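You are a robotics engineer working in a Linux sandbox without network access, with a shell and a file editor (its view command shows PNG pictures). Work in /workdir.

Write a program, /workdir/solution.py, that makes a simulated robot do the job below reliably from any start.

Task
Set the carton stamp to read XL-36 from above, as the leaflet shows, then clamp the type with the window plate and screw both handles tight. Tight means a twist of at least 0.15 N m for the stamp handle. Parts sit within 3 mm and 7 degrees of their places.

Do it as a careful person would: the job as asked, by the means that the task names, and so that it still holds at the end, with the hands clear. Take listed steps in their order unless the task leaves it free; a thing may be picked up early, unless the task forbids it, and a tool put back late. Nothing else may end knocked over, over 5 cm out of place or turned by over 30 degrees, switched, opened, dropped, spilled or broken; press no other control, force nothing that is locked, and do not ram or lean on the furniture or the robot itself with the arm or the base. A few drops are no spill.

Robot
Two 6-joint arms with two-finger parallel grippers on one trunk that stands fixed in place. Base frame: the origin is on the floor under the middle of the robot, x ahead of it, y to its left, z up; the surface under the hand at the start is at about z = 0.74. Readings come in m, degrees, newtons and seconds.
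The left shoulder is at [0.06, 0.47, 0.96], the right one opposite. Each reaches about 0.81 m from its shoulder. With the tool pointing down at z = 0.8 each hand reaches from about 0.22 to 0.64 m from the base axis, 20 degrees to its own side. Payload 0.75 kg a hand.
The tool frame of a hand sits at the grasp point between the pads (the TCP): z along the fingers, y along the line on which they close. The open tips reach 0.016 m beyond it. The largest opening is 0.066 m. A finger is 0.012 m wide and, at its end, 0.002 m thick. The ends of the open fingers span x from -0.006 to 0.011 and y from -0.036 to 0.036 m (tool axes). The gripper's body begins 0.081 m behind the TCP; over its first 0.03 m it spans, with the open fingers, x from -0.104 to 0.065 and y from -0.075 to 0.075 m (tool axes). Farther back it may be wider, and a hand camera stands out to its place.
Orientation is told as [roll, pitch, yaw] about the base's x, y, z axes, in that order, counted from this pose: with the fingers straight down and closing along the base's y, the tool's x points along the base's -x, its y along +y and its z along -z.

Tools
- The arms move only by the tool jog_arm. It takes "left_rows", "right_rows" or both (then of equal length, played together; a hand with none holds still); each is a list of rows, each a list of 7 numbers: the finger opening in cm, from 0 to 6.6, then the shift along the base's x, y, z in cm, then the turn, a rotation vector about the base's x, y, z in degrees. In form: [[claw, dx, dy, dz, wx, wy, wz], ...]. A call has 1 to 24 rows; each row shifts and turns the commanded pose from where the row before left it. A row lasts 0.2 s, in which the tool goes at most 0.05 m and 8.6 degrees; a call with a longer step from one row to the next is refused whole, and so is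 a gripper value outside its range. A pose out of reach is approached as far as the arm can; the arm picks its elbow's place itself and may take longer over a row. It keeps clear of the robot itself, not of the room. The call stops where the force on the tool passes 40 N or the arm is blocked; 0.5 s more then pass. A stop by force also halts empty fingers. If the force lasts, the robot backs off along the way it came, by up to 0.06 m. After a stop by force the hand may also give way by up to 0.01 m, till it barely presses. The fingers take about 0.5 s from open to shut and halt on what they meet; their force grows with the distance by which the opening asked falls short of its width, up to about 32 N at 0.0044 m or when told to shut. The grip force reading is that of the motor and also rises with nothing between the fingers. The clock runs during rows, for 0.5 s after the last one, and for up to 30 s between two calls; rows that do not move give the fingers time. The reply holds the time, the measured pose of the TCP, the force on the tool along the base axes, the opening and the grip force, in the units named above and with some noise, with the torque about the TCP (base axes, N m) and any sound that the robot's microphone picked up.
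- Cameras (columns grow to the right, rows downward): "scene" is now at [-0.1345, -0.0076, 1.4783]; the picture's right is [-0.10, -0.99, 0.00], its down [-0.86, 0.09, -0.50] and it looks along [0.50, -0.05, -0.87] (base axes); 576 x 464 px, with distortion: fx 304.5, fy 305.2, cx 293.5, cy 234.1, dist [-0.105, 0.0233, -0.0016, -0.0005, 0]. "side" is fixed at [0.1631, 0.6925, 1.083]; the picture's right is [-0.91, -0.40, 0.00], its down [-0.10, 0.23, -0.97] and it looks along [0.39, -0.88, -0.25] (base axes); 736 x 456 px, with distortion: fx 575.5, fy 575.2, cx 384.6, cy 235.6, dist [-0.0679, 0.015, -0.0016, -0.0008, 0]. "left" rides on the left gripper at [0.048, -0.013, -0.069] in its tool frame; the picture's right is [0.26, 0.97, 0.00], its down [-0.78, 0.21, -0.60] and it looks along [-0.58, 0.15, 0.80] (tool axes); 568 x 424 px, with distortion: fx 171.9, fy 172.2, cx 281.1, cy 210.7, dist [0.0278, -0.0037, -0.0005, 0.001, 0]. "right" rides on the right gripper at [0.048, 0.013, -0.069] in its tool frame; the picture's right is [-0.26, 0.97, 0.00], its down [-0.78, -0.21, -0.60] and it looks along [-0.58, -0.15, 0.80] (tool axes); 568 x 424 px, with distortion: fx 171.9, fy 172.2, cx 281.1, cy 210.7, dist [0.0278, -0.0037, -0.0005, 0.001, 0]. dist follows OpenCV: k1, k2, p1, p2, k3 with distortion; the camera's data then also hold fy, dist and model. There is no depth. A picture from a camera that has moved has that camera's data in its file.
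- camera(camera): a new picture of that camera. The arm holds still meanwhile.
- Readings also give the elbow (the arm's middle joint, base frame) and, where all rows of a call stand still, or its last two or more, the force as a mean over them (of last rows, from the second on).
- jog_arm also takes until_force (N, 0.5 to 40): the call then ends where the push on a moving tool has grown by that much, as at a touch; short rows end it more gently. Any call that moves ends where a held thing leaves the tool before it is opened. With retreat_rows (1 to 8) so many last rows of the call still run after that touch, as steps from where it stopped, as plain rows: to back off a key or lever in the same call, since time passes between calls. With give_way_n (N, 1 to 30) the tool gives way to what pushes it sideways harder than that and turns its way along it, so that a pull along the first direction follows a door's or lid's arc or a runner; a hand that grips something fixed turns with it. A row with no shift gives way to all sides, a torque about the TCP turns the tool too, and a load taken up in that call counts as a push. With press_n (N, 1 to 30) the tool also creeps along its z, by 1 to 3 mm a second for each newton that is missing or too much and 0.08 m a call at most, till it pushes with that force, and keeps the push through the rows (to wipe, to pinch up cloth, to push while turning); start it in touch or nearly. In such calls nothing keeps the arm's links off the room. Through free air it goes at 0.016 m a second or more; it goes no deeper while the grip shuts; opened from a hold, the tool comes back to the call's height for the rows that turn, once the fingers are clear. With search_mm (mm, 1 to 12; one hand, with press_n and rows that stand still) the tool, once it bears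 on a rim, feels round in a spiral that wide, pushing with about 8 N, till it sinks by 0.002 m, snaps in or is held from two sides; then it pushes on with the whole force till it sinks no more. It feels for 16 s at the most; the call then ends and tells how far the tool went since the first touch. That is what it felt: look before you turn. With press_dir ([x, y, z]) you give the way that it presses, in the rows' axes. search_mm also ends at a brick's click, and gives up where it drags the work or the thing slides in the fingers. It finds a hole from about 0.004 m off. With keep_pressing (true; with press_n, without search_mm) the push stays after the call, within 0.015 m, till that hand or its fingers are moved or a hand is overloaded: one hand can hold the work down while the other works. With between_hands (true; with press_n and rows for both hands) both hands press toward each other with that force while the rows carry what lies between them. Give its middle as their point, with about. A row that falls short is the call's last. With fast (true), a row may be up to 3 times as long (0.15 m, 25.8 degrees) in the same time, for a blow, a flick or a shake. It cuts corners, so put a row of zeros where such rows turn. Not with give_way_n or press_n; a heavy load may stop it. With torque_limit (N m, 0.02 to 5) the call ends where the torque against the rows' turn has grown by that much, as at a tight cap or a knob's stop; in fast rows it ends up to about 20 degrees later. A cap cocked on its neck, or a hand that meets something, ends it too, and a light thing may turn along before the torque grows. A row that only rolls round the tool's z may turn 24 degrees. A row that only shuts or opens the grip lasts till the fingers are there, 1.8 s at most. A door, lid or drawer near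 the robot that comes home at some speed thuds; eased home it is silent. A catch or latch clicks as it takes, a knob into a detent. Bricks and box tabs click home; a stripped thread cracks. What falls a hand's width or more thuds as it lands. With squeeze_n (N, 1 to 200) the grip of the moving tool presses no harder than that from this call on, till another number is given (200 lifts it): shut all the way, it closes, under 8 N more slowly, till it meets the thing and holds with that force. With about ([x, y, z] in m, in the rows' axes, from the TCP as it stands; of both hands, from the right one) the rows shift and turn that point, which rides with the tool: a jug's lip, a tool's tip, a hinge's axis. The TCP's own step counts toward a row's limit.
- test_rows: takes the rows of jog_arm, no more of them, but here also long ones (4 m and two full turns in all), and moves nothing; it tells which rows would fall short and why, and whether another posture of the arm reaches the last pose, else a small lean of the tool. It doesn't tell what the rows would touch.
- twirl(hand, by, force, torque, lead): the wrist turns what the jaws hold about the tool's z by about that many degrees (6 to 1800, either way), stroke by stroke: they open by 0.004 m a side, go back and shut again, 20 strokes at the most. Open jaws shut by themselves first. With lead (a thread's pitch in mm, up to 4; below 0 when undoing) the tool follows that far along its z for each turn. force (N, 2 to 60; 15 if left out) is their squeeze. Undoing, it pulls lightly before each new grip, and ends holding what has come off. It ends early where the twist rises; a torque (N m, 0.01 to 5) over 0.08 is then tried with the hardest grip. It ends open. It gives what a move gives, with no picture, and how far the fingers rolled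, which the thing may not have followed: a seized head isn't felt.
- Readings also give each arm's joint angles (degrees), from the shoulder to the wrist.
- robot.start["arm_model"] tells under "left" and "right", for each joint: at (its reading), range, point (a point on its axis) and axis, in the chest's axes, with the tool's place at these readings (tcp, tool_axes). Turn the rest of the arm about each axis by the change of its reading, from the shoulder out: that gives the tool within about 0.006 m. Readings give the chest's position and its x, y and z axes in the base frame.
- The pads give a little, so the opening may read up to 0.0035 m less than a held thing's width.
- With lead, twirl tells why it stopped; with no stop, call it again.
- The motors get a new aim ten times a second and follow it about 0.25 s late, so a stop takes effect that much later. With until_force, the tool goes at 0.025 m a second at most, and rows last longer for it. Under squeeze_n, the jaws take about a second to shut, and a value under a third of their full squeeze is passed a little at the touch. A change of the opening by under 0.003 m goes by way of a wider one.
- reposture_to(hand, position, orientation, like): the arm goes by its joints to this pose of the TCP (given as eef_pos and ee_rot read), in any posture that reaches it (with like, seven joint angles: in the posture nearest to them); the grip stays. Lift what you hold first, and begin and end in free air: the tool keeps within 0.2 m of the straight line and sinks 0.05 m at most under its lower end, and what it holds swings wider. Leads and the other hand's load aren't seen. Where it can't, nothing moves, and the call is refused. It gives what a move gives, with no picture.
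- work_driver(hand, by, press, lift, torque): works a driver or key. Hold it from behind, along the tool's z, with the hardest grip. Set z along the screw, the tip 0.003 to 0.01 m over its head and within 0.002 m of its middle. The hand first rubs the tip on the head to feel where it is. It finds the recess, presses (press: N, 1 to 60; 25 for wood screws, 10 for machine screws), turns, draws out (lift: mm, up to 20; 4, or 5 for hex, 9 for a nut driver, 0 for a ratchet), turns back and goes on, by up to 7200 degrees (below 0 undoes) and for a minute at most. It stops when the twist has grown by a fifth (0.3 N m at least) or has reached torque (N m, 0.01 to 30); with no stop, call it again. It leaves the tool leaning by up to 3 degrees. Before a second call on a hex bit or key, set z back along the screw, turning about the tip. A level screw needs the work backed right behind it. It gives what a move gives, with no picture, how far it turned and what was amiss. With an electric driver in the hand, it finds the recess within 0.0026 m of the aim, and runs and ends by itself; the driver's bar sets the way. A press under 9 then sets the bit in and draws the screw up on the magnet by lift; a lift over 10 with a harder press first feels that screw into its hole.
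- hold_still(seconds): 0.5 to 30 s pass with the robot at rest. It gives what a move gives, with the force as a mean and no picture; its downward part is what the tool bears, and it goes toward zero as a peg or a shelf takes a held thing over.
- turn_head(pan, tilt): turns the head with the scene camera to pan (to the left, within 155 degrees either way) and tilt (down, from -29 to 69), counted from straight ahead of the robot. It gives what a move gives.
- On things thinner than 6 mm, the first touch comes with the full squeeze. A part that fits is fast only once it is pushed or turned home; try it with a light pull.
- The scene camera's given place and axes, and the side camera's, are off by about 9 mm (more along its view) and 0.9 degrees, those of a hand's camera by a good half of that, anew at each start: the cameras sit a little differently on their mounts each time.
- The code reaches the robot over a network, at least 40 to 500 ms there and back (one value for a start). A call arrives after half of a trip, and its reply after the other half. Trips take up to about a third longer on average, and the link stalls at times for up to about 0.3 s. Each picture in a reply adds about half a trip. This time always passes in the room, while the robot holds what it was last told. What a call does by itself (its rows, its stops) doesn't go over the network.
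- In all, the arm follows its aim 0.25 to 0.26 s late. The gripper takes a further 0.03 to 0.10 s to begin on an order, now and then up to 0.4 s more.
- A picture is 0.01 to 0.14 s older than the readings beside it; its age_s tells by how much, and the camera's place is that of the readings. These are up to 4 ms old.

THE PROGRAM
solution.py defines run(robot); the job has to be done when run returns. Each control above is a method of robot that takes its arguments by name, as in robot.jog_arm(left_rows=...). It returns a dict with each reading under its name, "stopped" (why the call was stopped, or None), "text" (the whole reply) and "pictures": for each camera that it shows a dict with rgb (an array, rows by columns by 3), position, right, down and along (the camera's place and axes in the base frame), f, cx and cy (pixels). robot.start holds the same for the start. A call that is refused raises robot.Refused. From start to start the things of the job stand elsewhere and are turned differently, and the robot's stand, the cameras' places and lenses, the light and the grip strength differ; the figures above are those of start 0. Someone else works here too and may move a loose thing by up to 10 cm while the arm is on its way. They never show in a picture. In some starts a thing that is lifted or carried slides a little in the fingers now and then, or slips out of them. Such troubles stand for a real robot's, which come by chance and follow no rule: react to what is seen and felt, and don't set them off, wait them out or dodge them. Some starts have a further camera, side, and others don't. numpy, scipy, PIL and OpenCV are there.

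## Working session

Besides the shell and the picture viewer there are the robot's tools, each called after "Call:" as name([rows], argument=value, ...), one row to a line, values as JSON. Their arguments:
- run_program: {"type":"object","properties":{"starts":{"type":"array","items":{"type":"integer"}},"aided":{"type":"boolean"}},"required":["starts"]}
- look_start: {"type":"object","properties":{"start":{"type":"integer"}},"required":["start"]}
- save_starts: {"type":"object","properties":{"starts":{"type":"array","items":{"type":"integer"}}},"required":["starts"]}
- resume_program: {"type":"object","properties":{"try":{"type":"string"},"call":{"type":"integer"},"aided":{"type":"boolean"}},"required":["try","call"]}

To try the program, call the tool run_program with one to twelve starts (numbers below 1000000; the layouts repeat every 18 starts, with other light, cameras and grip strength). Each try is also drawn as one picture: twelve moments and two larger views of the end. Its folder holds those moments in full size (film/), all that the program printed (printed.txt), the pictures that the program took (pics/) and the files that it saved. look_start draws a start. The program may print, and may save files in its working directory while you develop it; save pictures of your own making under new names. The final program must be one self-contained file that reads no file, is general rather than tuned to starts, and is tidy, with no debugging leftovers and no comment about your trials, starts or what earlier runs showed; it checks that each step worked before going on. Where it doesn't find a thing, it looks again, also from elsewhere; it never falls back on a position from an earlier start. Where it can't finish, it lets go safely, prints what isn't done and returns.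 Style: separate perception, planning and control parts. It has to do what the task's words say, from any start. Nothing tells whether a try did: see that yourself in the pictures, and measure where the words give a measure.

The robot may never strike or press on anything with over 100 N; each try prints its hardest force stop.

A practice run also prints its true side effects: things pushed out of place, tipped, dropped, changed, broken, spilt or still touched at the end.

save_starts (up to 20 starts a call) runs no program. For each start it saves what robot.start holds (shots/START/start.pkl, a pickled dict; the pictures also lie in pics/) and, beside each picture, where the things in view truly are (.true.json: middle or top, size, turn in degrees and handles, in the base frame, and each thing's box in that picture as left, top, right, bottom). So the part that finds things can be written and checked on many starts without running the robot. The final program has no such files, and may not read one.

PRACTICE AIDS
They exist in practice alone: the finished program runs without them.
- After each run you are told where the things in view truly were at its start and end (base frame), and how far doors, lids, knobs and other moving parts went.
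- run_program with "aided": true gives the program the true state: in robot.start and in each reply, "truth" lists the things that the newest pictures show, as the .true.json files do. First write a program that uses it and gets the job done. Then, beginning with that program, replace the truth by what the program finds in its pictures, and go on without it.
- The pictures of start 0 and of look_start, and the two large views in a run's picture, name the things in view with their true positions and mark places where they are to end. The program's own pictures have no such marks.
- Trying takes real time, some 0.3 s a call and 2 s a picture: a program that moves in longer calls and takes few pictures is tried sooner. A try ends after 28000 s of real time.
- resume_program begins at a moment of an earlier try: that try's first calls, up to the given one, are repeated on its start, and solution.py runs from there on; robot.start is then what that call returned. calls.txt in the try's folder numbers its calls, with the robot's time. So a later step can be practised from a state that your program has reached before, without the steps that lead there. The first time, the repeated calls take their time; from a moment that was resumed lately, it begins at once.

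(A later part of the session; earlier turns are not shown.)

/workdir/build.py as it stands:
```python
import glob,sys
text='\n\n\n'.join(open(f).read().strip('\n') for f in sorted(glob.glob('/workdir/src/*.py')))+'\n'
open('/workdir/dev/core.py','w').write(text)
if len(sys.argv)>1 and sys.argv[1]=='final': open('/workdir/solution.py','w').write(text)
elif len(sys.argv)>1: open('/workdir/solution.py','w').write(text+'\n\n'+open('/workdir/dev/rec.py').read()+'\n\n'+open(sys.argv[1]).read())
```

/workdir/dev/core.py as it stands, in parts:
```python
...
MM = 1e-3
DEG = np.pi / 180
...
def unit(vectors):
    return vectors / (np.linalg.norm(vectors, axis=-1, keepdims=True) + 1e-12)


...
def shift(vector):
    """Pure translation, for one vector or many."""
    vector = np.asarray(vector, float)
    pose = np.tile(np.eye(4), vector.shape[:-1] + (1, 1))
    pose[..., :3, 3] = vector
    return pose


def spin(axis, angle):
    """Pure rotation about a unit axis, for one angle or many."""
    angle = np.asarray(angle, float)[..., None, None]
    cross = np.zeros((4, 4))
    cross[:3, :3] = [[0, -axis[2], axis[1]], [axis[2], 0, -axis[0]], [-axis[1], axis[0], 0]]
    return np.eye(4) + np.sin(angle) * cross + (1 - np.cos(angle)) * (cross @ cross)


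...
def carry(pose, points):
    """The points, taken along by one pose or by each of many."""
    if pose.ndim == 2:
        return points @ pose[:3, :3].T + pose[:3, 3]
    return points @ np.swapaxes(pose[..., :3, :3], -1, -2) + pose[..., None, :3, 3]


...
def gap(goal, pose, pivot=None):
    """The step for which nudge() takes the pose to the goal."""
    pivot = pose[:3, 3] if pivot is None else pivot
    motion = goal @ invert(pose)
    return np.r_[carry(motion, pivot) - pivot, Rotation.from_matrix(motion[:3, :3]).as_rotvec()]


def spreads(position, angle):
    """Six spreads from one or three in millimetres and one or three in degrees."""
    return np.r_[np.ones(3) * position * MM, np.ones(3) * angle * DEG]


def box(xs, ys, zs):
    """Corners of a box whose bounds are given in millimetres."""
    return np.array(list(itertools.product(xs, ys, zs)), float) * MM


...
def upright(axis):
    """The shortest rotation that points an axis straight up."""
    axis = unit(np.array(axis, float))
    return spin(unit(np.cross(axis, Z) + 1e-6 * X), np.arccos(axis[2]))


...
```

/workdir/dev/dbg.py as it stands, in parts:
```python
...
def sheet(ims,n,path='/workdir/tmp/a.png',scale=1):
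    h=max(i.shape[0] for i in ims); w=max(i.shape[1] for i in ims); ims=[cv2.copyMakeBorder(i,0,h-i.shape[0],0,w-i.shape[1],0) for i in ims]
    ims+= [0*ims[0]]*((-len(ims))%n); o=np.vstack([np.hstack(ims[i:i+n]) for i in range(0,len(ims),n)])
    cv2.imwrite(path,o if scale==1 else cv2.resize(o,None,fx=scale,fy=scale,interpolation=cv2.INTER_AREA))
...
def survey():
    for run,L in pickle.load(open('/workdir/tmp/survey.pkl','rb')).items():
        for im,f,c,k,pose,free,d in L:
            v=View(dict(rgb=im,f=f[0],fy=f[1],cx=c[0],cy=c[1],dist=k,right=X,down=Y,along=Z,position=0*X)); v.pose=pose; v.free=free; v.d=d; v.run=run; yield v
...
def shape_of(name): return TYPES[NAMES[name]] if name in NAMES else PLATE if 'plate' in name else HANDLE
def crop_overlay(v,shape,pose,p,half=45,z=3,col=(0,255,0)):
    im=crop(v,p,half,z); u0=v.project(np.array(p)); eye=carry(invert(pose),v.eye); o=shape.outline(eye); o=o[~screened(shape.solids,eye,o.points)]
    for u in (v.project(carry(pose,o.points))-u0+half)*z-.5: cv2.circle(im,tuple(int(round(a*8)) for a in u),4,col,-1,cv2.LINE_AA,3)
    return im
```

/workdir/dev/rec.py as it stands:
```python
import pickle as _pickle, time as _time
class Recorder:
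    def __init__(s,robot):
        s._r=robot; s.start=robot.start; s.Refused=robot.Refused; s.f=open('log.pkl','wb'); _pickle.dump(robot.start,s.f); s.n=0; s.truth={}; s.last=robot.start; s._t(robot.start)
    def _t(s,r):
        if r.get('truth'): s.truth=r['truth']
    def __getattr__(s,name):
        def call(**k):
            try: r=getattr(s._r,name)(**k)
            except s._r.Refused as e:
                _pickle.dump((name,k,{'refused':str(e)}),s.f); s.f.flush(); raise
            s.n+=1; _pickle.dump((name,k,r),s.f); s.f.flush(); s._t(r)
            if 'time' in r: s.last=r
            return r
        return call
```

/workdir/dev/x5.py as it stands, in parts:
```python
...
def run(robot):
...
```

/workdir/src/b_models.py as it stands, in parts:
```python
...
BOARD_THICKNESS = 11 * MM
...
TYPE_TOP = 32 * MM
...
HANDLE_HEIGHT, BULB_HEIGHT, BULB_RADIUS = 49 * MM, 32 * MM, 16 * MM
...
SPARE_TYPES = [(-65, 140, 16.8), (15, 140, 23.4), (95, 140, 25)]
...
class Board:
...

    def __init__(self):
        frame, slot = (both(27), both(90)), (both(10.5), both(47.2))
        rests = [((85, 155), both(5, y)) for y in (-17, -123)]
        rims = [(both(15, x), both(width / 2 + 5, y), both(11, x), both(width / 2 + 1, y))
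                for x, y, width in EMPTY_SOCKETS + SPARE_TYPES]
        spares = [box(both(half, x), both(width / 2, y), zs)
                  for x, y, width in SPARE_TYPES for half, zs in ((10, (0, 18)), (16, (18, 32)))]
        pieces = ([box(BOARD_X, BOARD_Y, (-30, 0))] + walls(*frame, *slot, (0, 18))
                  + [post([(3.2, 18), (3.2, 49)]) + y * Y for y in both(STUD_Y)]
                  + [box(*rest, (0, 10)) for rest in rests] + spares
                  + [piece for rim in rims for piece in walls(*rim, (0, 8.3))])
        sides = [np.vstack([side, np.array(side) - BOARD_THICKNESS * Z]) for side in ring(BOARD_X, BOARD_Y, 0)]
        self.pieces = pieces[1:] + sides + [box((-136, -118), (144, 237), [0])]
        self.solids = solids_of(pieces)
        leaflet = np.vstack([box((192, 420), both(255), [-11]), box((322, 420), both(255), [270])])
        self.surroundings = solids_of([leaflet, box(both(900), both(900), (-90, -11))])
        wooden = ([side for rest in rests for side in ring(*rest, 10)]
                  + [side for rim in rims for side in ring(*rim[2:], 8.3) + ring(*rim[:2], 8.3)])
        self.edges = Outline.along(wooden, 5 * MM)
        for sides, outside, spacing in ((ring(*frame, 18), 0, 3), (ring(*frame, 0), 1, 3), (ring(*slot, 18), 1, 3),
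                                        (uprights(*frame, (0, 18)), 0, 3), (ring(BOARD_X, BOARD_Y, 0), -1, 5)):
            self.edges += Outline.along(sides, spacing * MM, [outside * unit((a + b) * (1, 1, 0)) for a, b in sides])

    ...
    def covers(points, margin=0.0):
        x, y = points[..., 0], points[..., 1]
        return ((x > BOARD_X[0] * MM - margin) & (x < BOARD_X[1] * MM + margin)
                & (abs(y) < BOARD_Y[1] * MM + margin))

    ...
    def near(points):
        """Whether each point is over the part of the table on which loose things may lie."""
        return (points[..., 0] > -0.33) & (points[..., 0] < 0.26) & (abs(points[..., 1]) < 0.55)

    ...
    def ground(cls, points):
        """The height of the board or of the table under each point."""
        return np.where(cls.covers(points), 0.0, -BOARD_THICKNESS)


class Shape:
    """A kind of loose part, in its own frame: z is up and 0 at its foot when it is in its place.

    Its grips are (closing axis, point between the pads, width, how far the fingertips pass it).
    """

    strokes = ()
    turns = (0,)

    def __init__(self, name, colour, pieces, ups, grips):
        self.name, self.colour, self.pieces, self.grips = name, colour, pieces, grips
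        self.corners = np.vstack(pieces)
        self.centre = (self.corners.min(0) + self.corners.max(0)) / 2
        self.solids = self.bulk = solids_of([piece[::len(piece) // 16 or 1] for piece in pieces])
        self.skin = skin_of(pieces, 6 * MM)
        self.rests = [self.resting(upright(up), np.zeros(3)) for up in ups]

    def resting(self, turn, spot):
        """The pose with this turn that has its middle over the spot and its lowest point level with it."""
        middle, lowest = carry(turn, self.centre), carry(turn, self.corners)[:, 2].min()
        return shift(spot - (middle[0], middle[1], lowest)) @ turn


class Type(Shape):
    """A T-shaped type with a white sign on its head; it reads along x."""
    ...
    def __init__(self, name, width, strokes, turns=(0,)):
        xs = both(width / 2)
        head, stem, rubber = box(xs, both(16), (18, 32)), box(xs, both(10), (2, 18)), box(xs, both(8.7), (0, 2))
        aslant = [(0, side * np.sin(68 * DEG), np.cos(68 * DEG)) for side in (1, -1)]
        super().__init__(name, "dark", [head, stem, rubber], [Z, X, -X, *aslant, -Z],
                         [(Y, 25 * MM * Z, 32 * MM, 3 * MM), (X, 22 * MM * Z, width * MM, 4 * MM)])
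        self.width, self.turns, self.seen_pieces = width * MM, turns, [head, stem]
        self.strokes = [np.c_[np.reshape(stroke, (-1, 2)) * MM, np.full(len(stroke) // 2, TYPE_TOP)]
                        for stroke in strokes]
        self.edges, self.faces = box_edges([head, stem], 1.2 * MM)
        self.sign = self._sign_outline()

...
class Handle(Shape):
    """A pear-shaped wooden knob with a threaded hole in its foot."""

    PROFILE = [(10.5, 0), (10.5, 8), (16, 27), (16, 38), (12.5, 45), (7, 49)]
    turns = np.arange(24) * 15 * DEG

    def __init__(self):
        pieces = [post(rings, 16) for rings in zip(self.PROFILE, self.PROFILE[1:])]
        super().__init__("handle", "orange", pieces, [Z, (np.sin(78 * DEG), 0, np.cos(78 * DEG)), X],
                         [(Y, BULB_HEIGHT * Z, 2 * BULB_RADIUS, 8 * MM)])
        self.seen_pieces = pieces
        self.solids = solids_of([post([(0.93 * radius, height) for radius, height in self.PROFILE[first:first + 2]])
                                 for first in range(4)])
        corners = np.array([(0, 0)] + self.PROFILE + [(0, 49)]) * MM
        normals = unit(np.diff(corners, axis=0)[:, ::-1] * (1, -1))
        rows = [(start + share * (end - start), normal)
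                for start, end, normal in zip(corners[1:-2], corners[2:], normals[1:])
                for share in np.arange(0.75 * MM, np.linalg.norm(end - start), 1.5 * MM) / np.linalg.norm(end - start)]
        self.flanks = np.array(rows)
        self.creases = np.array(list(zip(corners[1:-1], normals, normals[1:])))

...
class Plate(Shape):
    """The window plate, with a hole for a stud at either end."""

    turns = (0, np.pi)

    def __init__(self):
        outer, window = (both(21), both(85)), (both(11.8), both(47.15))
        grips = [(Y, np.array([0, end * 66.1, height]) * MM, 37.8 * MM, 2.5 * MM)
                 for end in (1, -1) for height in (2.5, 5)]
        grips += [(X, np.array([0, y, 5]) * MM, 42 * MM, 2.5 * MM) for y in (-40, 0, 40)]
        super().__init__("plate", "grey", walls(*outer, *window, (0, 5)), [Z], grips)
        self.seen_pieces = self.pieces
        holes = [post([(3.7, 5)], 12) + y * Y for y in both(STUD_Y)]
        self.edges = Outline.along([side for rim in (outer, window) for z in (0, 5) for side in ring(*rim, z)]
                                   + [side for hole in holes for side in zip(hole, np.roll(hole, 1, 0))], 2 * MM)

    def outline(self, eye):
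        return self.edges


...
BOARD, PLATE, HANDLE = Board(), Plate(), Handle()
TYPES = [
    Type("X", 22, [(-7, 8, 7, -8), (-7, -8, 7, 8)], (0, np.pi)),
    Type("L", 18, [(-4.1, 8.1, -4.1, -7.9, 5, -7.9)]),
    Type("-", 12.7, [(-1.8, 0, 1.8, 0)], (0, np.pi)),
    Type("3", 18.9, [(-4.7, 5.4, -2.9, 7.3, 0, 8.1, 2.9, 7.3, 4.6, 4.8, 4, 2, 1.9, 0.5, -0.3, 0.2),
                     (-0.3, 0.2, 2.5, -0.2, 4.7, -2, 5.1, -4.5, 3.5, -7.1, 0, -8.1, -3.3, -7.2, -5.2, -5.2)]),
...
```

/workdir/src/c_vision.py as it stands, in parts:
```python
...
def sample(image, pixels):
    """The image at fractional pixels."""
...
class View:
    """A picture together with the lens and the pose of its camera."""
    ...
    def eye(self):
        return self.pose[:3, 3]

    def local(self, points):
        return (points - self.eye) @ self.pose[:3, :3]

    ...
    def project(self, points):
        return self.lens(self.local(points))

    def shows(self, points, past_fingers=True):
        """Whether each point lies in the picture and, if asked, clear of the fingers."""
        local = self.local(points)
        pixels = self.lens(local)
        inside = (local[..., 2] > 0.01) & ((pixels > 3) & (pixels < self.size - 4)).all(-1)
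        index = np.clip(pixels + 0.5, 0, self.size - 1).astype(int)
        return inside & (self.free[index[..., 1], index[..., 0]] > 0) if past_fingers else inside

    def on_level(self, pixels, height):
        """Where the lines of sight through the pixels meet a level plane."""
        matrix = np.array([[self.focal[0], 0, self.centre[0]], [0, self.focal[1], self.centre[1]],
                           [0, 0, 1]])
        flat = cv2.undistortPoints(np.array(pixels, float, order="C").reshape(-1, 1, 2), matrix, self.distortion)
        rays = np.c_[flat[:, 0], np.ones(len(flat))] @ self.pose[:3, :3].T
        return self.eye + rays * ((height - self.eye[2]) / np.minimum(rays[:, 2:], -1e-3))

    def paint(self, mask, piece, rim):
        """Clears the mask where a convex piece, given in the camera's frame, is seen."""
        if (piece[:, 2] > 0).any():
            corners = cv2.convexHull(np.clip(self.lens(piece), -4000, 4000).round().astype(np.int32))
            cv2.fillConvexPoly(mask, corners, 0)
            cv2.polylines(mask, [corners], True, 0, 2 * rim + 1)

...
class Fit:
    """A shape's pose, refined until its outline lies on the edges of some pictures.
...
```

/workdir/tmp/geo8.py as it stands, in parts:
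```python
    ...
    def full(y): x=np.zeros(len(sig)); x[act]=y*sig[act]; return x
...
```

View /workdir/start0/pics/000_scene.png

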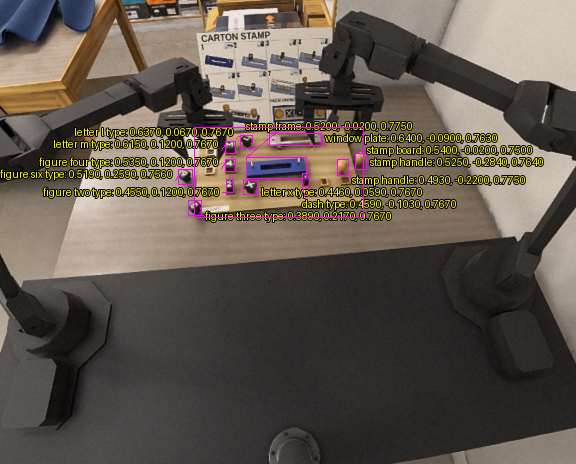

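```bash
cd /workdir && cat > tmp/d2.py <<'EOF'
import sys; sys.path.insert(0,'dev')
from dbg import *
V=[v for v in survey()]
print(len(V),[(i,v.run[-2:],v.d['tag'][:14],v.d.get('thing',{}).get('tilt',0)) for i,v in enumerate(V) if 'thing' in v.d and v.d['thing'].get('tilt',0)])
print(V[5].d['thing'])
# spare glyphs rectified
ims=[]
for x,y,w in SPARE_TYPES:
    c=np.array([x,y,32])*MM
    L=sorted([v for v in V if v.shows(c[None])[0]],key=lambda v:np.linalg.norm(v.eye-c)+2*np.linalg.norm((v.eye-c)[:2]))[:3]
    for v in L:
        g=np.moveaxis(np.mgrid[16:-16:-.125,16:-16:-.125,0:1][...,0],0,-1)*MM+c
        im=sample(v.image,v.project(g))[...,::-1].astype(np.uint8).copy()
        for k in range(0,256,32): im[k,::4]=(0,255,0); im[::4,k]=(0,255,0)
        ims.append(im)
sheet(ims,3,scale=.9)
EOF
python build.py && python tmp/d2.py
```

```text
123 [(27, '9/', 'stamp handle', 78), (41, '1/', 'stamp handle', 78), (52, '3/', 'dash type', 90), (66, '5/', 'dash type', 90), (69, '5/', 'stamp handle', 78), (73, '6/', 'letter l type', 90), (79, '6/', 'letter x type', 68)]
{'name': 'figure three type', 'centre': [0.389, 0.217, 0.767], 'size': [0.019, 0.032, 0.032], 'yaw': 41.0, 'tilt': 0, 'foot_top_z': [0.751, 0.783]}
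```

View /workdir/tmp/a.png

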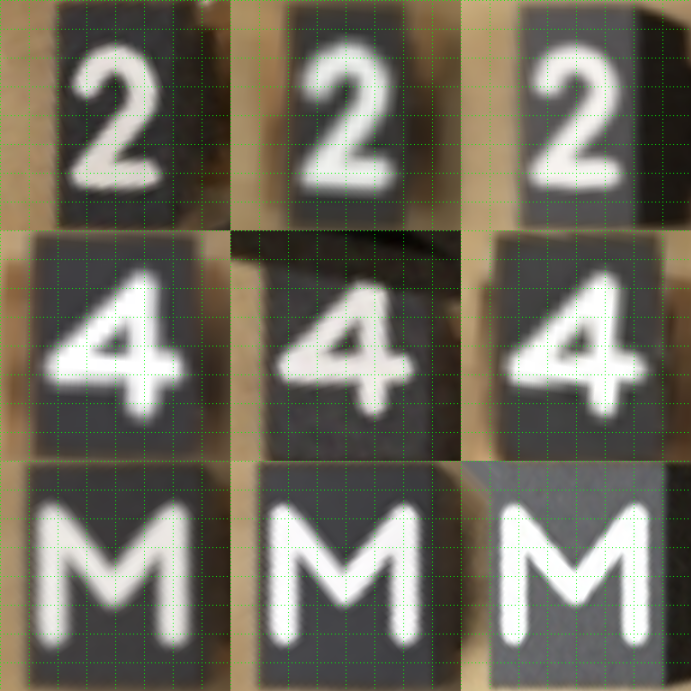

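```bash
cd /workdir && python - <<'EOF'
s=open('src/b_models.py').read()
s=s.rstrip('\n')+'''
SPARES = [
    Type("2", 16.8, [(-4.2, 4.2, -2.8, 7, 0, 8, 2.8, 7, 4.1, 3.8, 2.8, 0.2, -4.2, -8, 4.3, -8)]),
    Type("4", 23.4, [(3.8, -8.1, 3.8, 8.1, -7.5, -3.2, 7.5, -3.2)]),
    Type("M", 25, [(-8.7, -8, -8.7, 8, 0, -2.2, 8.7, 8, 8.7, -8)]),
]
SHAPES = [HANDLE, PLATE] + TYPES + SPARES
'''
s=s.replace('''        self.pieces = pieces[1:] + sides + [box((-136, -118), (144, 237), [0])]
''','''        self.pieces = (pieces[1:] + sides + [box(*rim[:2], (0, 8.3)) for rim in rims]
                       + [box((-136, -118), (144, 237), [0])])
        self.terraces = [box(*frame, [18])] + [box(*rest, [10]) for rest in rests]
''')
s=s.replace('''        return np.where(cls.covers(points), 0.0, -BOARD_THICKNESS)
''','''        return np.where(cls.covers(points), 0.0, -BOARD_THICKNESS)

    def support(self, points):
        """The height of the ground, the frame or the plate's rests under each point."""
        heights = self.ground(points)
        for top in self.terraces:
            over = ((points[..., :2] > top[0, :2]) & (points[..., :2] < top[-1, :2])).all(-1)
            heights = np.where(over, top[0, 2], heights)
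        return heights
''')
open('src/b_models.py','w').write(s)
EOF
cat > src/d_parts.py <<'EOF'
# ======================================================================================
# Perception: finding the parts
# ======================================================================================

class Part:
    """A loose part as last seen; its range is the distance from which that was."""

    def __init__(self, shape, pose, seen_from=np.inf):
        self.shape, self.pose, self.range = shape, pose, seen_from

    @property
    def centre(self):
        return carry(self.pose, self.shape.centre)

    @property
    def stands(self):
        return self.pose[2, 2] > np.cos(12 * DEG)


def backdrop(tones, mask, blur):
    """The prevailing colour round each pixel among those of the mask."""
    size = tones.shape[1::-1]
    small = (size[0] // 4, size[1] // 4)
    tones = cv2.resize(tones, small, interpolation=cv2.INTER_AREA)
    mask = cv2.resize(mask.astype(np.float32), small, interpolation=cv2.INTER_AREA) > 0.99
    level = np.median(tones[mask], axis=0) if mask.any() else np.zeros(3)
    for tolerance in (0.4, 0.2, 0.15):
        miss = tones - level
        oddness = (miss.mean(-1) / tolerance) ** 2 + (3 * (miss[..., 0] - miss[..., 2]) / tolerance) ** 2
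        weights = (mask / (1 + oddness) ** 2).astype(np.float32)
        level = level + (cv2.GaussianBlur((miss * weights[..., None]).astype(np.float32), (0, 0), blur / 4)
                         / (cv2.GaussianBlur(weights, (0, 0), blur / 4)[..., None] + 0.01))
    return cv2.resize(level.astype(np.float32), size)


class Evidence:
    """How much each spot of a view looks like a type, a handle or the plate, from -1 to 1.

    The maps belong to a camera in the same place that looks straight down. Colours are judged
    against the board or the table round them; spots that show known things count 0.
    """

    SIZE, FOCAL = 640, 160

    def __init__(self, view, known, screens):
        self.view, self.screens = view, screens
        self.plan = View({"rgb": np.zeros((self.SIZE, self.SIZE, 3)), "f": self.FOCAL, "cx": self.SIZE / 2,
                          "cy": self.SIZE / 2, "position": view.eye, "right": -Y, "down": -X, "along": -Z})
        rows, columns = (self.SIZE / 2 - np.mgrid[:self.SIZE, :self.SIZE]) / self.FOCAL
        floor = view.eye + view.eye[2] * np.dstack([rows, columns, 0 * rows - 1])
        self.plan.free = (view.shows(floor) & BOARD.near(floor)).astype(np.uint8)
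        for piece in known:
            self.plan.paint(self.plan.free, self.plan.local(piece), 2)
        tones = np.log(cv2.GaussianBlur(sample(view.image, view.project(floor)), (0, 0), 0.5) + 8)
        on_board, blur = BOARD.covers(floor), self.FOCAL * 0.04 / max(view.eye[2], 0.1)
        contrast = tones - sum(mask[..., None] * backdrop(tones, mask * self.plan.free, blur)
                               for mask in (on_board, ~on_board))
        red, green, blue = np.moveaxis(contrast, -1, 0)
        light = contrast.mean(-1)
        ramps = {"dark": (-light - np.where(on_board, 0.42, 0.33)) / 0.12 + (blue - red).clip(-0.3, 0.1) / 0.15,
                 "orange": np.minimum((red - blue - np.where(on_board, 0.1, 0.3)) / 0.06,
                                      (red - green - np.where(on_board, 0.035, 0.1)) / 0.025),
                 "grey": np.minimum(np.where(on_board, blue - red - 0.2, light - 0.25) / 0.08, (light + 0.35) / 0.1)}
        self.maps = {colour: (np.clip(ramp, -1, 1) * self.plan.free).astype(np.float32)
                     for colour, ramp in ramps.items()}
        self.open = self.plan.free.astype(np.float32)

    def _pixels(self, points):
        offsets = points - self.plan.eye
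        return self.SIZE / 2 + self.FOCAL * offsets[..., 1::-1] / np.minimum(offsets[..., 2:], -0.02)

    def _scale(self, point):
        """Pixels to a metre at the height of the point."""
        return self.FOCAL / max(self.plan.eye[2] - point[2], 0.02)

    def _stamp(self, shape, pose):
        """The look of a part, 1 on its body and -1 on its sign, and the pixel of its middle."""
        outlines = [self._pixels(carry(pose, piece)) for piece in shape.seen_pieces]
        corner = np.floor(np.vstack(outlines).min(0)) - 1
        size = (np.vstack(outlines).max(0) - corner).astype(int) + 3
        fine = np.full(2 * size[::-1], 100, np.uint8)

        def fixed(pixels):
            return (16 * (2 * (pixels - corner) + 0.5)).astype(np.int32)

        for outline in outlines:
            cv2.fillConvexPoly(fine, cv2.convexHull(fixed(outline)), 200, shift=4)
        top = carry(pose, TYPE_TOP * Z)
        if shape.strokes and unit(self.plan.eye - top) @ pose[:3, 2] > 0.15:
            thickness = 2 * shape.STROKE * self._scale(top) * np.sqrt((self.plan.eye - top) @ pose[:3, 2]
                                                                      / (self.plan.eye - top)[2])
            cv2.polylines(fine, [fixed(self._pixels(carry(pose, stroke))) for stroke in shape.strokes],
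                          False, 0, max(1, round(thickness - 1)), shift=4)
        stamp = cv2.resize(fine, tuple(size), interpolation=cv2.INTER_AREA).astype(np.float32) / 100 - 1
        return stamp, corner + (size - 1) / 2

    def _slide(self, shape, pose, reach):
        """The best agreement that a level shift within the reach gives, and the shifted pose."""
        stamp, middle = self._stamp(shape, pose)
        centre = carry(pose, shape.centre)
        steps = round(reach * self._scale(centre))
        window = cv2.getRectSubPix(self.maps[shape.colour], tuple(np.add(stamp.shape[::-1], 2 * steps)), tuple(middle))
        _, agreement, _, (column, row) = cv2.minMaxLoc(cv2.matchTemplate(window, stamp, cv2.TM_CCORR))
        return agreement, shift(np.array([steps - row, steps - column, 0]) / self._scale(centre)) @ pose

    def rate(self, shape, pose):
        """The agreement with a part, the same as a share, and the share of the part that is in sight."""
        stamp, middle = self._stamp(shape, pose)
        colours, clear = (cv2.getRectSubPix(image, stamp.shape[::-1], tuple(middle))
                          for image in (self.maps[shape.colour], self.open))
        agreement, seen = (stamp * colours).sum(), (abs(stamp) * clear).sum()
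        return agreement, agreement / (seen + 1), seen / (abs(stamp).sum() + 1)

    def erase(self, pieces):
        """Leaves the spots of these pieces out from now on."""
        for piece in pieces:
            for image in (self.open, *self.maps.values()):
                self.plan.paint(image, self.plan.local(piece), 3)

    def blob(self, colour):
        """The place of the largest patch of a colour that is left; or None."""
        height = 0.012
        spread = 5 * MM * self._scale(height * Z)
        _, strength, _, pixel = cv2.minMaxLoc(cv2.GaussianBlur(self.maps[colour].clip(0), (0, 0), 1.5 * spread))
        return self.plan.on_level(pixel, height)[0] if strength > 0.4 else None

    def refine(self, shape, pose):
        """Fits the outline of a part that rests on something level."""
        return Fit(shape, pose, [self.view], spreads((4, 4, 0.3), (0.3, 0.3, 8)), (3, 2, 1.5), self.screens,
                   carry(pose, shape.centre))

    def recognise(self, colour, spot):
        """The part that explains a patch of this colour best; or None."""
        guesses = []
        around = spot + np.mgrid[-4:5, -4:5, 0:1].reshape(3, -1).T * SEARCH_REACH[colour] / 4
        for level in np.unique(BOARD.support(around)):
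            foot = self.plan.on_level(self._pixels(spot), level + 0.012)[0] - 0.012 * Z
            for shape in (shape for shape in SHAPES if shape.colour == colour):
                for rest, yaws in zip(shape.rests, shape.yaws):
                    slid = [self._slide(shape, shift(foot) @ spin(Z, yaw) @ rest, SEARCH_REACH[colour]) for yaw in yaws]
                    slid.sort(key=lambda guess: -guess[0])
                    guesses += [(agreement, shape, pose) for agreement, pose in slid[:2]
                                if level in BOARD.support(carry(pose, shape.skin))]
        finds = []
        for _, shape, pose in sorted(guesses, key=lambda guess: -guess[0])[:10]:
            fit = self.refine(shape, pose)
            agreement, share, in_sight = self.rate(shape, fit.pose)
            finds.append((agreement * (1 + fit.share), share > 0.4 and in_sight > 0.45 and fit.share > 0.4, shape, fit.pose, share, in_sight, fit.share))
        self.finds = sorted(finds, key=lambda find: -find[0])
        if not finds:
            return None
        _, sound, shape, pose = self.finds[0][:4]
        return Part(shape, pose, np.linalg.norm(self.view.eye - pose[:3, 3])) if sound else None


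SEARCH_REACH = {"dark": 18 * MM, "orange": 18 * MM, "grey": 80 * MM}
EOF
python - <<'EOF'
s=open('/workdir/src/b_models.py').read()
s=s.replace('''    strokes = ()
    turns = (0,)

    def __init__(self, name, colour, pieces, ups, grips):
        self.name, self.colour, self.pieces, self.grips = name, colour, pieces, grips
''','''    strokes = ()

    def __init__(self, name, colour, pieces, ups, grips, turns):
        self.name, self.colour, self.pieces, self.grips, self.turns = name, colour, pieces, grips, turns
''')
s=s.replace('''        self.rests = [self.resting(upright(up), np.zeros(3)) for up in ups]
''','''        self.rests = [self.resting(upright(up), np.zeros(3)) for up in ups]
        self.yaws = [np.arange(0, 360 / len(turns) if up is Z else 360, 10) * DEG for up in ups]
''')
s=s.replace('''(X, 22 * MM * Z, width * MM, 4 * MM)])
        self.width, self.turns, self.seen_pieces = width * MM, turns, [head, stem]''','''(X, 22 * MM * Z, width * MM, 4 * MM)], turns)
        self.width, self.seen_pieces = width * MM, [head, stem]''')
s=s.replace('''    turns = np.arange(24) * 15 * DEG

''','''
''').replace('''2 * BULB_RADIUS, 8 * MM)])''','''2 * BULB_RADIUS, 8 * MM)], np.arange(24) * 15 * DEG)''')
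s=s.replace('''    turns = (0, np.pi)

    def __init__(self):
        outer''','''    def __init__(self):
        outer''').replace('''(0, 5)), [Z], grips)''','''(0, 5)), [Z], grips, (0, np.pi))''')
open('/workdir/src/b_models.py','w').write(s)
EOF
cat > tmp/d3.py <<'EOF'
import sys; sys.path.insert(0,'dev')
from dbg import *
from multiprocessing import Pool
V=[v for v in survey() if 'thing' in v.d]
plate=shift([.12,-.07,.01])
def one(i):
    v=V[i]; th=v.d['thing']; sh=shape_of(th['name']); c=np.array(th['centre'])-v.d['O']
    t=time.time(); e=Evidence(v,BOARD.pieces+([] if sh is PLATE else [carry(plate,p) for p in PLATE.pieces]),BOARD.solids); t1=time.time()
    p=e.recognise(sh.colour,e.plan.on_level(e._pixels(c),.012)[0]+[.005,-.005,0]); t2=time.time()
    f=e.finds[0]; f2=[g for g in e.finds if g[2] is not f[2] or abs(gap(g[3],f[3])[3:]).max()>.3]
    yaw=np.degrees(np.arctan2(f[3][1,0],f[3][0,0])); tilt=np.degrees(np.arccos(f[3][2,2]))
    s=f"{i:2d} {sh.name:6s}>{f[2].name:6s}{'ok' if p else 'NO'} d{(carry(f[3],f[2].centre)-c)/MM} yaw{(yaw-th['yaw']+90)%180-90:6.1f} tilt{tilt:3.0f}/{th['tilt']:2d} sh{f[4]:.2f} vis{f[5]:.2f} edge{f[6]:.2f}"+(f" 2nd {f2[0][2].name} {f2[0][0]/f[0]:.2f}" if f2 else '')+f" t{t1-t:.1f}+{t2-t1:.1f}"
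    return s,crop_overlay(v,f[2],f[3],c,half=45 if sh is not PLATE else 135,z=2 if sh is not PLATE else 2/3)
if __name__=='__main__':
    cv2.setNumThreads(1)
    R=Pool(8).map(one,range(len(V)))
    print('\n'.join(r[0] for r in R)); sheet([r[1] for r in R],8)
EOF
nproc; python build.py && OMP_NUM_THREADS=1 python tmp/d3.py
```

```text
2
 0 X     >X     ok d[-0.21  0.03 -0.37] yaw   0.1 tilt  0/ 0 sh0.88 vis1.00 edge1.00 2nd 4 0.35 t0.4+3.6
 1 L     >L     ok d[ 0.18  0.32 -0.15] yaw   0.2 tilt  0/ 0 sh0.91 vis1.00 edge0.91 2nd 3 0.60 t0.4+3.0
 2 3     >3     NO d[-2.55 -0.64 -0.29] yaw   0.8 tilt  0/ 0 sh0.89 vis0.36 edge0.79 2nd 3 0.86 t0.6+6.6
 3 6     >6     ok d[-2.52 -1.17 -0.15] yaw  -0.0 tilt  0/ 0 sh0.92 vis1.00 edge0.83 2nd 3 0.56 t0.4+2.9
 4 -     >-     ok d[-0.28 -0.21 -0.02] yaw  -0.4 tilt  0/ 0 sh0.93 vis1.00 edge0.86 2nd - 0.59 t0.5+3.7
 5 plate >plate ok d[ 0.26 -0.15  0.39] yaw  89.9 tilt  0/ 0 sh0.89 vis0.67 edge0.91 2nd plate 0.23 t0.4+0.5
 6 handle>handleNO d[0.36 0.03 0.5 ] yaw  86.0 tilt  0/ 0 sh0.84 vis1.00 edge0.24 2nd handle 0.71 t0.6+0.3
 7 handle>handleNO d[-0.11  0.22  0.5 ] yaw  76.1 tilt  0/ 0 sh0.74 vis1.00 edge0.25 2nd handle 0.87 t0.5+0.3
 8 L     >M     NO d[ -3.42 -10.01  -1.47] yaw -84.0 tilt 68/ 0 sh0.73 vis0.95 edge0.25 2nd M 0.94 t0.5+3.3
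 9 3     >3     ok d[-0.28  0.15 -0.23] yaw   0.2 tilt  0/ 0 sh0.85 vis1.00 edge0.84 2nd L 0.75 t0.4+4.3
10 6     >6     ok d[-0.03 -0.02 -0.17] yaw  -0.0 tilt  0/ 0 sh0.92 vis0.60 edge0.99 2nd 3 0.46 t0.6+6.3
11 X     >X     ok d[-0.4  -0.19 -0.41] yaw   0.2 tilt  0/ 0 sh0.96 vis0.83 edge0.94 2nd 4 0.44 t0.4+3.4
12 -     >-     ok d[-0.24 -0.21 -0.13] yaw   0.2 tilt  0/ 0 sh0.96 vis0.74 edge0.99 2nd - 0.58 t0.6+6.7
13 plate >plate ok d[ 0.27 -0.22  0.45] yaw  89.9 tilt  0/ 0 sh0.91 vis0.67 edge0.91 t0.4+0.5
14 handle>handleok d[-0.32 -0.15  0.48] yaw  79.8 tilt  0/ 0 sh0.44 vis1.00 edge0.44 2nd handle 0.38 t0.6+0.3
15 handle>handleok d[-2.59  0.26  0.36] yaw -49.7 tilt 78/78 sh0.63 vis1.00 edge0.42 2nd handle 0.85 t0.4+0.3
16 6     >6     ok d[ 0.06  0.18 -0.1 ] yaw   0.1 tilt  0/ 0 sh0.96 vis1.00 edge0.96 2nd 3 0.54 t0.4+2.9
17 X     >X     ok d[ 0.22 -0.46 -0.18] yaw   0.0 tilt  0/ 0 sh0.91 vis1.00 edge0.93 2nd 4 0.57 t0.4+3.1
18 L     >L     ok d[-0.09 -0.34 -0.24] yaw  -0.1 tilt  0/ 0 sh0.96 vis0.79 edge0.98 2nd L 0.49 t0.4+6.2
19 -     >M     NO d[ 1.17 -0.24  0.03] yaw  33.2 tilt180/ 0 sh0.78 vis0.90 edge0.22 2nd M 1.00 t0.4+3.3
20 3     >3     ok d[ 0.34 -0.2  -0.16] yaw   0.4 tilt  0/ 0 sh0.92 vis0.73 edge0.86 2nd M 0.70 t0.4+6.3
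21 plate >plate ok d[ 0.25 -0.3   0.5 ] yaw  90.0 tilt  0/ 0 sh0.91 vis0.60 edge0.93 2nd plate 0.23 t0.4+0.4
22 handle>handleNO d[-0.35  0.11  0.5 ] yaw   4.0 tilt  0/ 0 sh0.68 vis0.85 edge0.23 2nd handle 0.66 t0.4+0.3
23 handle>handleNO d[-2.45 -1.14  0.37] yaw  82.0 tilt 78/78 sh0.77 vis1.00 edge0.26 2nd handle 0.68 t0.4+0.3
24 L     >L     ok d[ 0.19 -0.51 -0.14] yaw   0.5 tilt  0/ 0 sh0.94 vis0.93 edge0.85 2nd 3 0.59 t0.4+5.6
25 3     >3     ok d[-0.11  0.16 -0.17] yaw   0.6 tilt  0/ 0 sh0.81 vis0.51 edge0.81 2nd L 0.79 t0.4+3.0
26 6     >6     ok d[-0.05  0.17 -0.25] yaw   0.4 tilt  0/ 0 sh0.88 vis1.00 edge0.80 2nd 3 0.59 t0.4+3.6
27 X     >X     ok d[-0.16 -0.43 -0.35] yaw  -0.2 tilt  0/ 0 sh0.92 vis1.00 edge0.90 2nd 4 0.48 t0.4+3.5
28 -     >M     NO d[-1.53 -1.03  6.49] yaw -28.8 tilt 90/90 sh0.96 vis1.00 edge0.34 2nd M 1.00 t0.4+3.0
29 plate >plate ok d[ 0.17 -0.32  0.49] yaw  89.9 tilt  0/ 0 sh0.92 vis0.70 edge0.91 t0.4+0.4
30 handle>handleNO d[-0.74  0.51  0.5 ] yaw  46.1 tilt  0/ 0 sh0.68 vis0.79 edge0.10 2nd handle 0.71 t0.3+0.6
31 handle>handleNO d[-0.    0.77  0.5 ] yaw -15.0 tilt  0/ 0 sh0.77 vis0.79 edge0.18 2nd handle 0.63 t0.3+0.6
32 3     >3     ok d[-1.05 -0.16 -0.14] yaw  -0.3 tilt  0/ 0 sh0.96 vis1.00 edge0.99 2nd 6 0.60 t0.4+2.8
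33 6     >6     ok d[-0.29  0.33 -0.19] yaw   0.1 tilt  0/ 0 sh0.95 vis0.84 edge0.72 2nd 3 0.55 t0.4+4.2
34 X     >X     ok d[ 0.14 -0.31 -0.16] yaw   0.3 tilt  0/ 0 sh0.89 vis1.00 edge1.00 2nd 4 0.48 t0.4+2.8
35 L     >L     ok d[-0.08 -0.54 -0.05] yaw  -0.6 tilt  0/ 0 sh0.90 vis0.99 edge0.64 2nd 4 0.65 t0.4+2.4
36 -     >M     ok d[ 1.47 -2.14  6.52] yaw -83.6 tilt 90/90 sh0.96 vis1.00 edge0.49 2nd M 1.00 t0.3+3.0
37 plate >plate ok d[ 0.23 -0.34  0.62] yaw  89.9 tilt  0/ 0 sh0.94 vis0.64 edge0.97 2nd plate 0.32 t0.4+0.4
38 handle>handleNO d[-0.71  0.16  0.5 ] yaw  19.0 tilt  0/ 0 sh0.70 vis1.00 edge0.33 2nd handle 0.54 t0.4+0.3
39 handle>handleNO d[-0.16  2.01  1.01] yaw  83.1 tilt 90/78 sh0.67 vis1.00 edge0.22 2nd handle 0.71 t0.4+0.3
40 L     >M     ok d[-1.09 -2.01  3.53] yaw -85.3 tilt 90/90 sh0.94 vis1.00 edge0.47 2nd M 1.00 t0.4+3.0
41 3     >3     ok d[ 0.34  0.21 -0.19] yaw  -0.6 tilt  0/ 0 sh0.89 vis0.93 edge0.80 2nd L 0.72 t0.4+1.8
42 6     >6     ok d[ 0.05 -0.   -0.07] yaw   0.3 tilt  0/ 0 sh0.92 vis0.99 edge0.98 2nd 3 0.52 t0.4+3.4
43 X     >X     ok d[-0.09 -0.52  0.47] yaw   0.0 tilt 68/68 sh0.93 vis1.00 edge0.72 2nd X 1.00 t0.2+1.4
44 -     >-     ok d[ 0.06 -0.17 -0.08] yaw   0.9 tilt  0/ 0 sh0.93 vis0.91 edge1.00 2nd - 0.63 t0.4+2.9
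45 plate >plate ok d[ 0.14 -0.28  0.62] yaw  90.0 tilt  0/ 0 sh0.92 vis0.66 edge0.91 2nd plate 0.28 t0.3+0.3
46 handle>handleNO d[-0.11  0.04  0.5 ] yaw  50.0 tilt  0/ 0 sh0.59 vis1.00 edge0.30 2nd handle 0.64 t0.3+0.3
47 handle>handleNO d[0.1  1.14 0.5 ] yaw -55.0 tilt  0/ 0 sh0.76 vis0.98 edge0.00 2nd handle 0.87 t0.4+0.3
```

View /workdir/tmp/a.png

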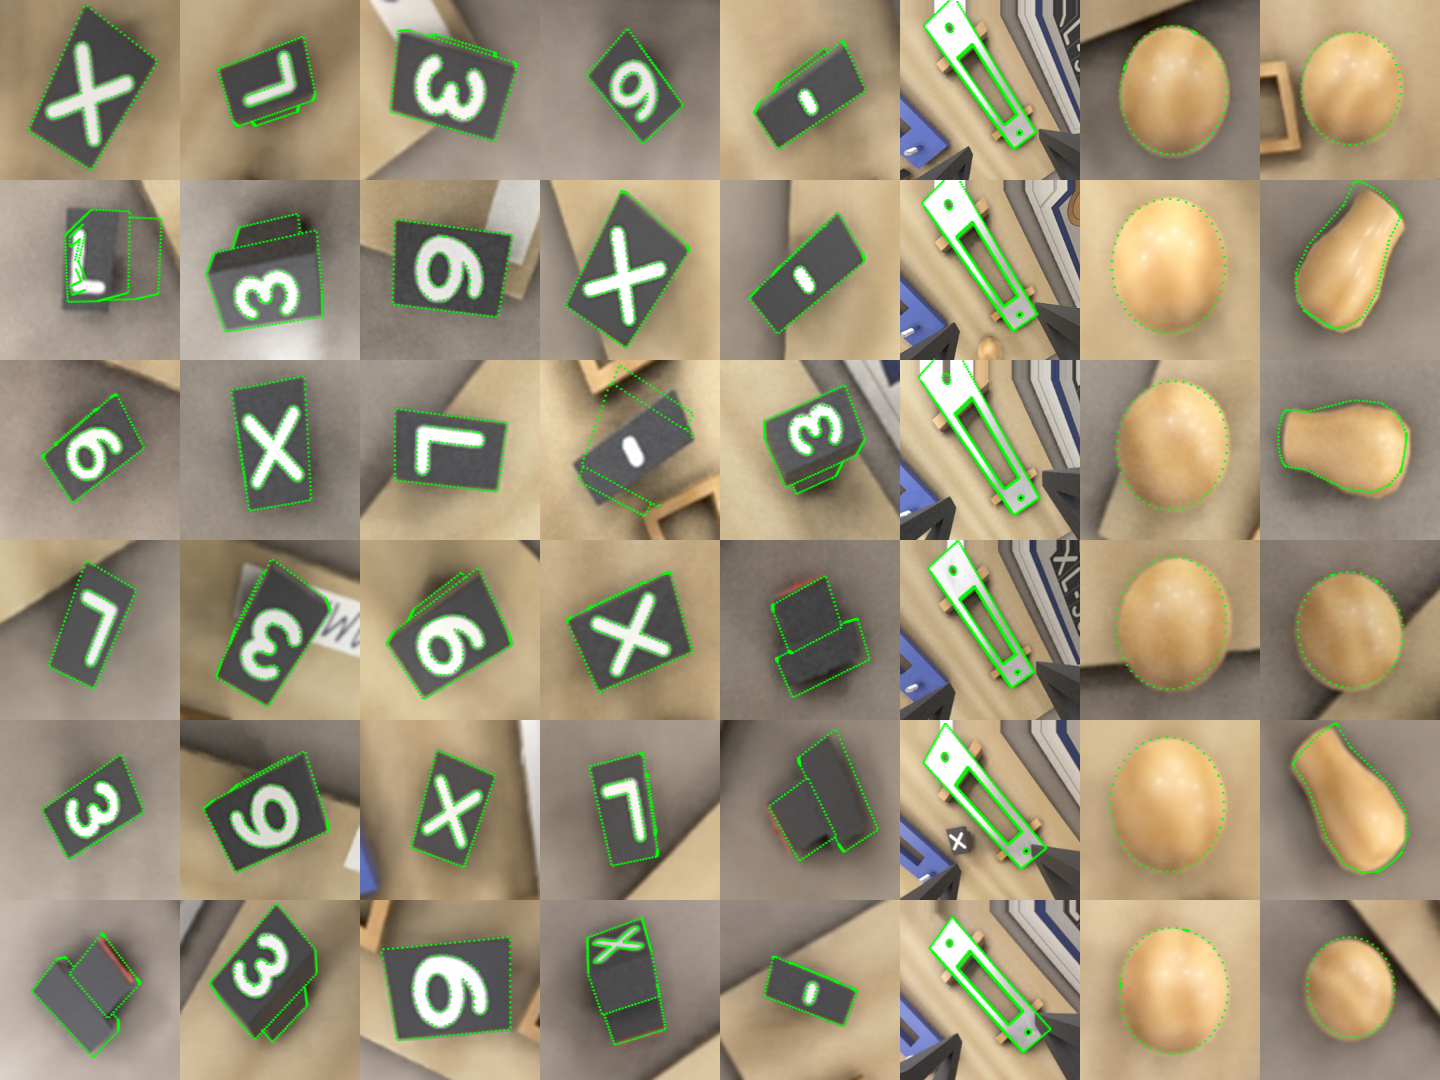

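```bash
cd /workdir && cat > tmp/d4.py <<'EOF'
import sys; sys.path.insert(0,'dev')
from dbg import *
V=[v for v in survey() if 'thing' in v.d]; ims=[]
HANDLE0=HANDLE
for i in (15,23,39):
    v=V[i]; th=v.d['thing']; c=np.array(th['centre'])-v.d['O']; print(th,c)
    e=Evidence(v,BOARD.pieces,BOARD.solids); e.recognise('orange',c); P=e.finds[0][3]; print(np.degrees(np.arctan2(P[1,2],P[0,2])))
    a=P[:3,2].copy(); a[2]=0; a=unit(a)*np.sin(78*DEG)+Z*np.cos(78*DEG)
    n=unit(np.cross(a,v.eye-c)); print(np.degrees(np.arccos(a@unit(v.eye-c))))
    k=np.mgrid[30:-30:-.125,-22:22:.125]*MM
    g=c+k[0][...,None]*a+k[1][...,None]*n
    im=sample(v.image,v.project(g))[...,::-1].astype(np.uint8).copy()
    for q in range(0,480,40): im[q,::4]=(0,255,0)
    for q in range(16,352,40): im[::4,q]=(0,255,0)
    for r,z in HANDLE.PROFILE:
        for s in (1,-1): cv2.circle(im,(int(176+s*8*r),int(240-8*(z-24.5))),2,(0,0,255),-1)
    ims.append(im)
sheet(ims,3)
EOF
python tmp/d4.py
```

```text
{'name': 'stamp handle', 'centre': [0.292, -0.239, 0.755], 'size': [0.032, 0.032, 0.049], 'yaw': -16.0, 'tilt': 78, 'foot_top_z': [0.731, 0.779]} [-0.23 -0.17  0.  ]
-69.91016803390421
83.45093895326464
{'name': 'stamp handle', 'centre': [0.408, -0.481, 0.755], 'size': [0.032, 0.032, 0.049], 'yaw': -32.0, 'tilt': 78, 'foot_top_z': [0.728, 0.782]} [-0.11 -0.36  0.  ]
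41.973349219313505
77.97619326418122
{'name': 'stamp handle', 'centre': [0.254, -0.329, 0.755], 'size': [0.032, 0.032, 0.049], 'yaw': 109.0, 'tilt': 78, 'foot_top_z': [0.731, 0.779]} [-0.27 -0.26  0.  ]
19.386798952800447
78.63741772064851
```

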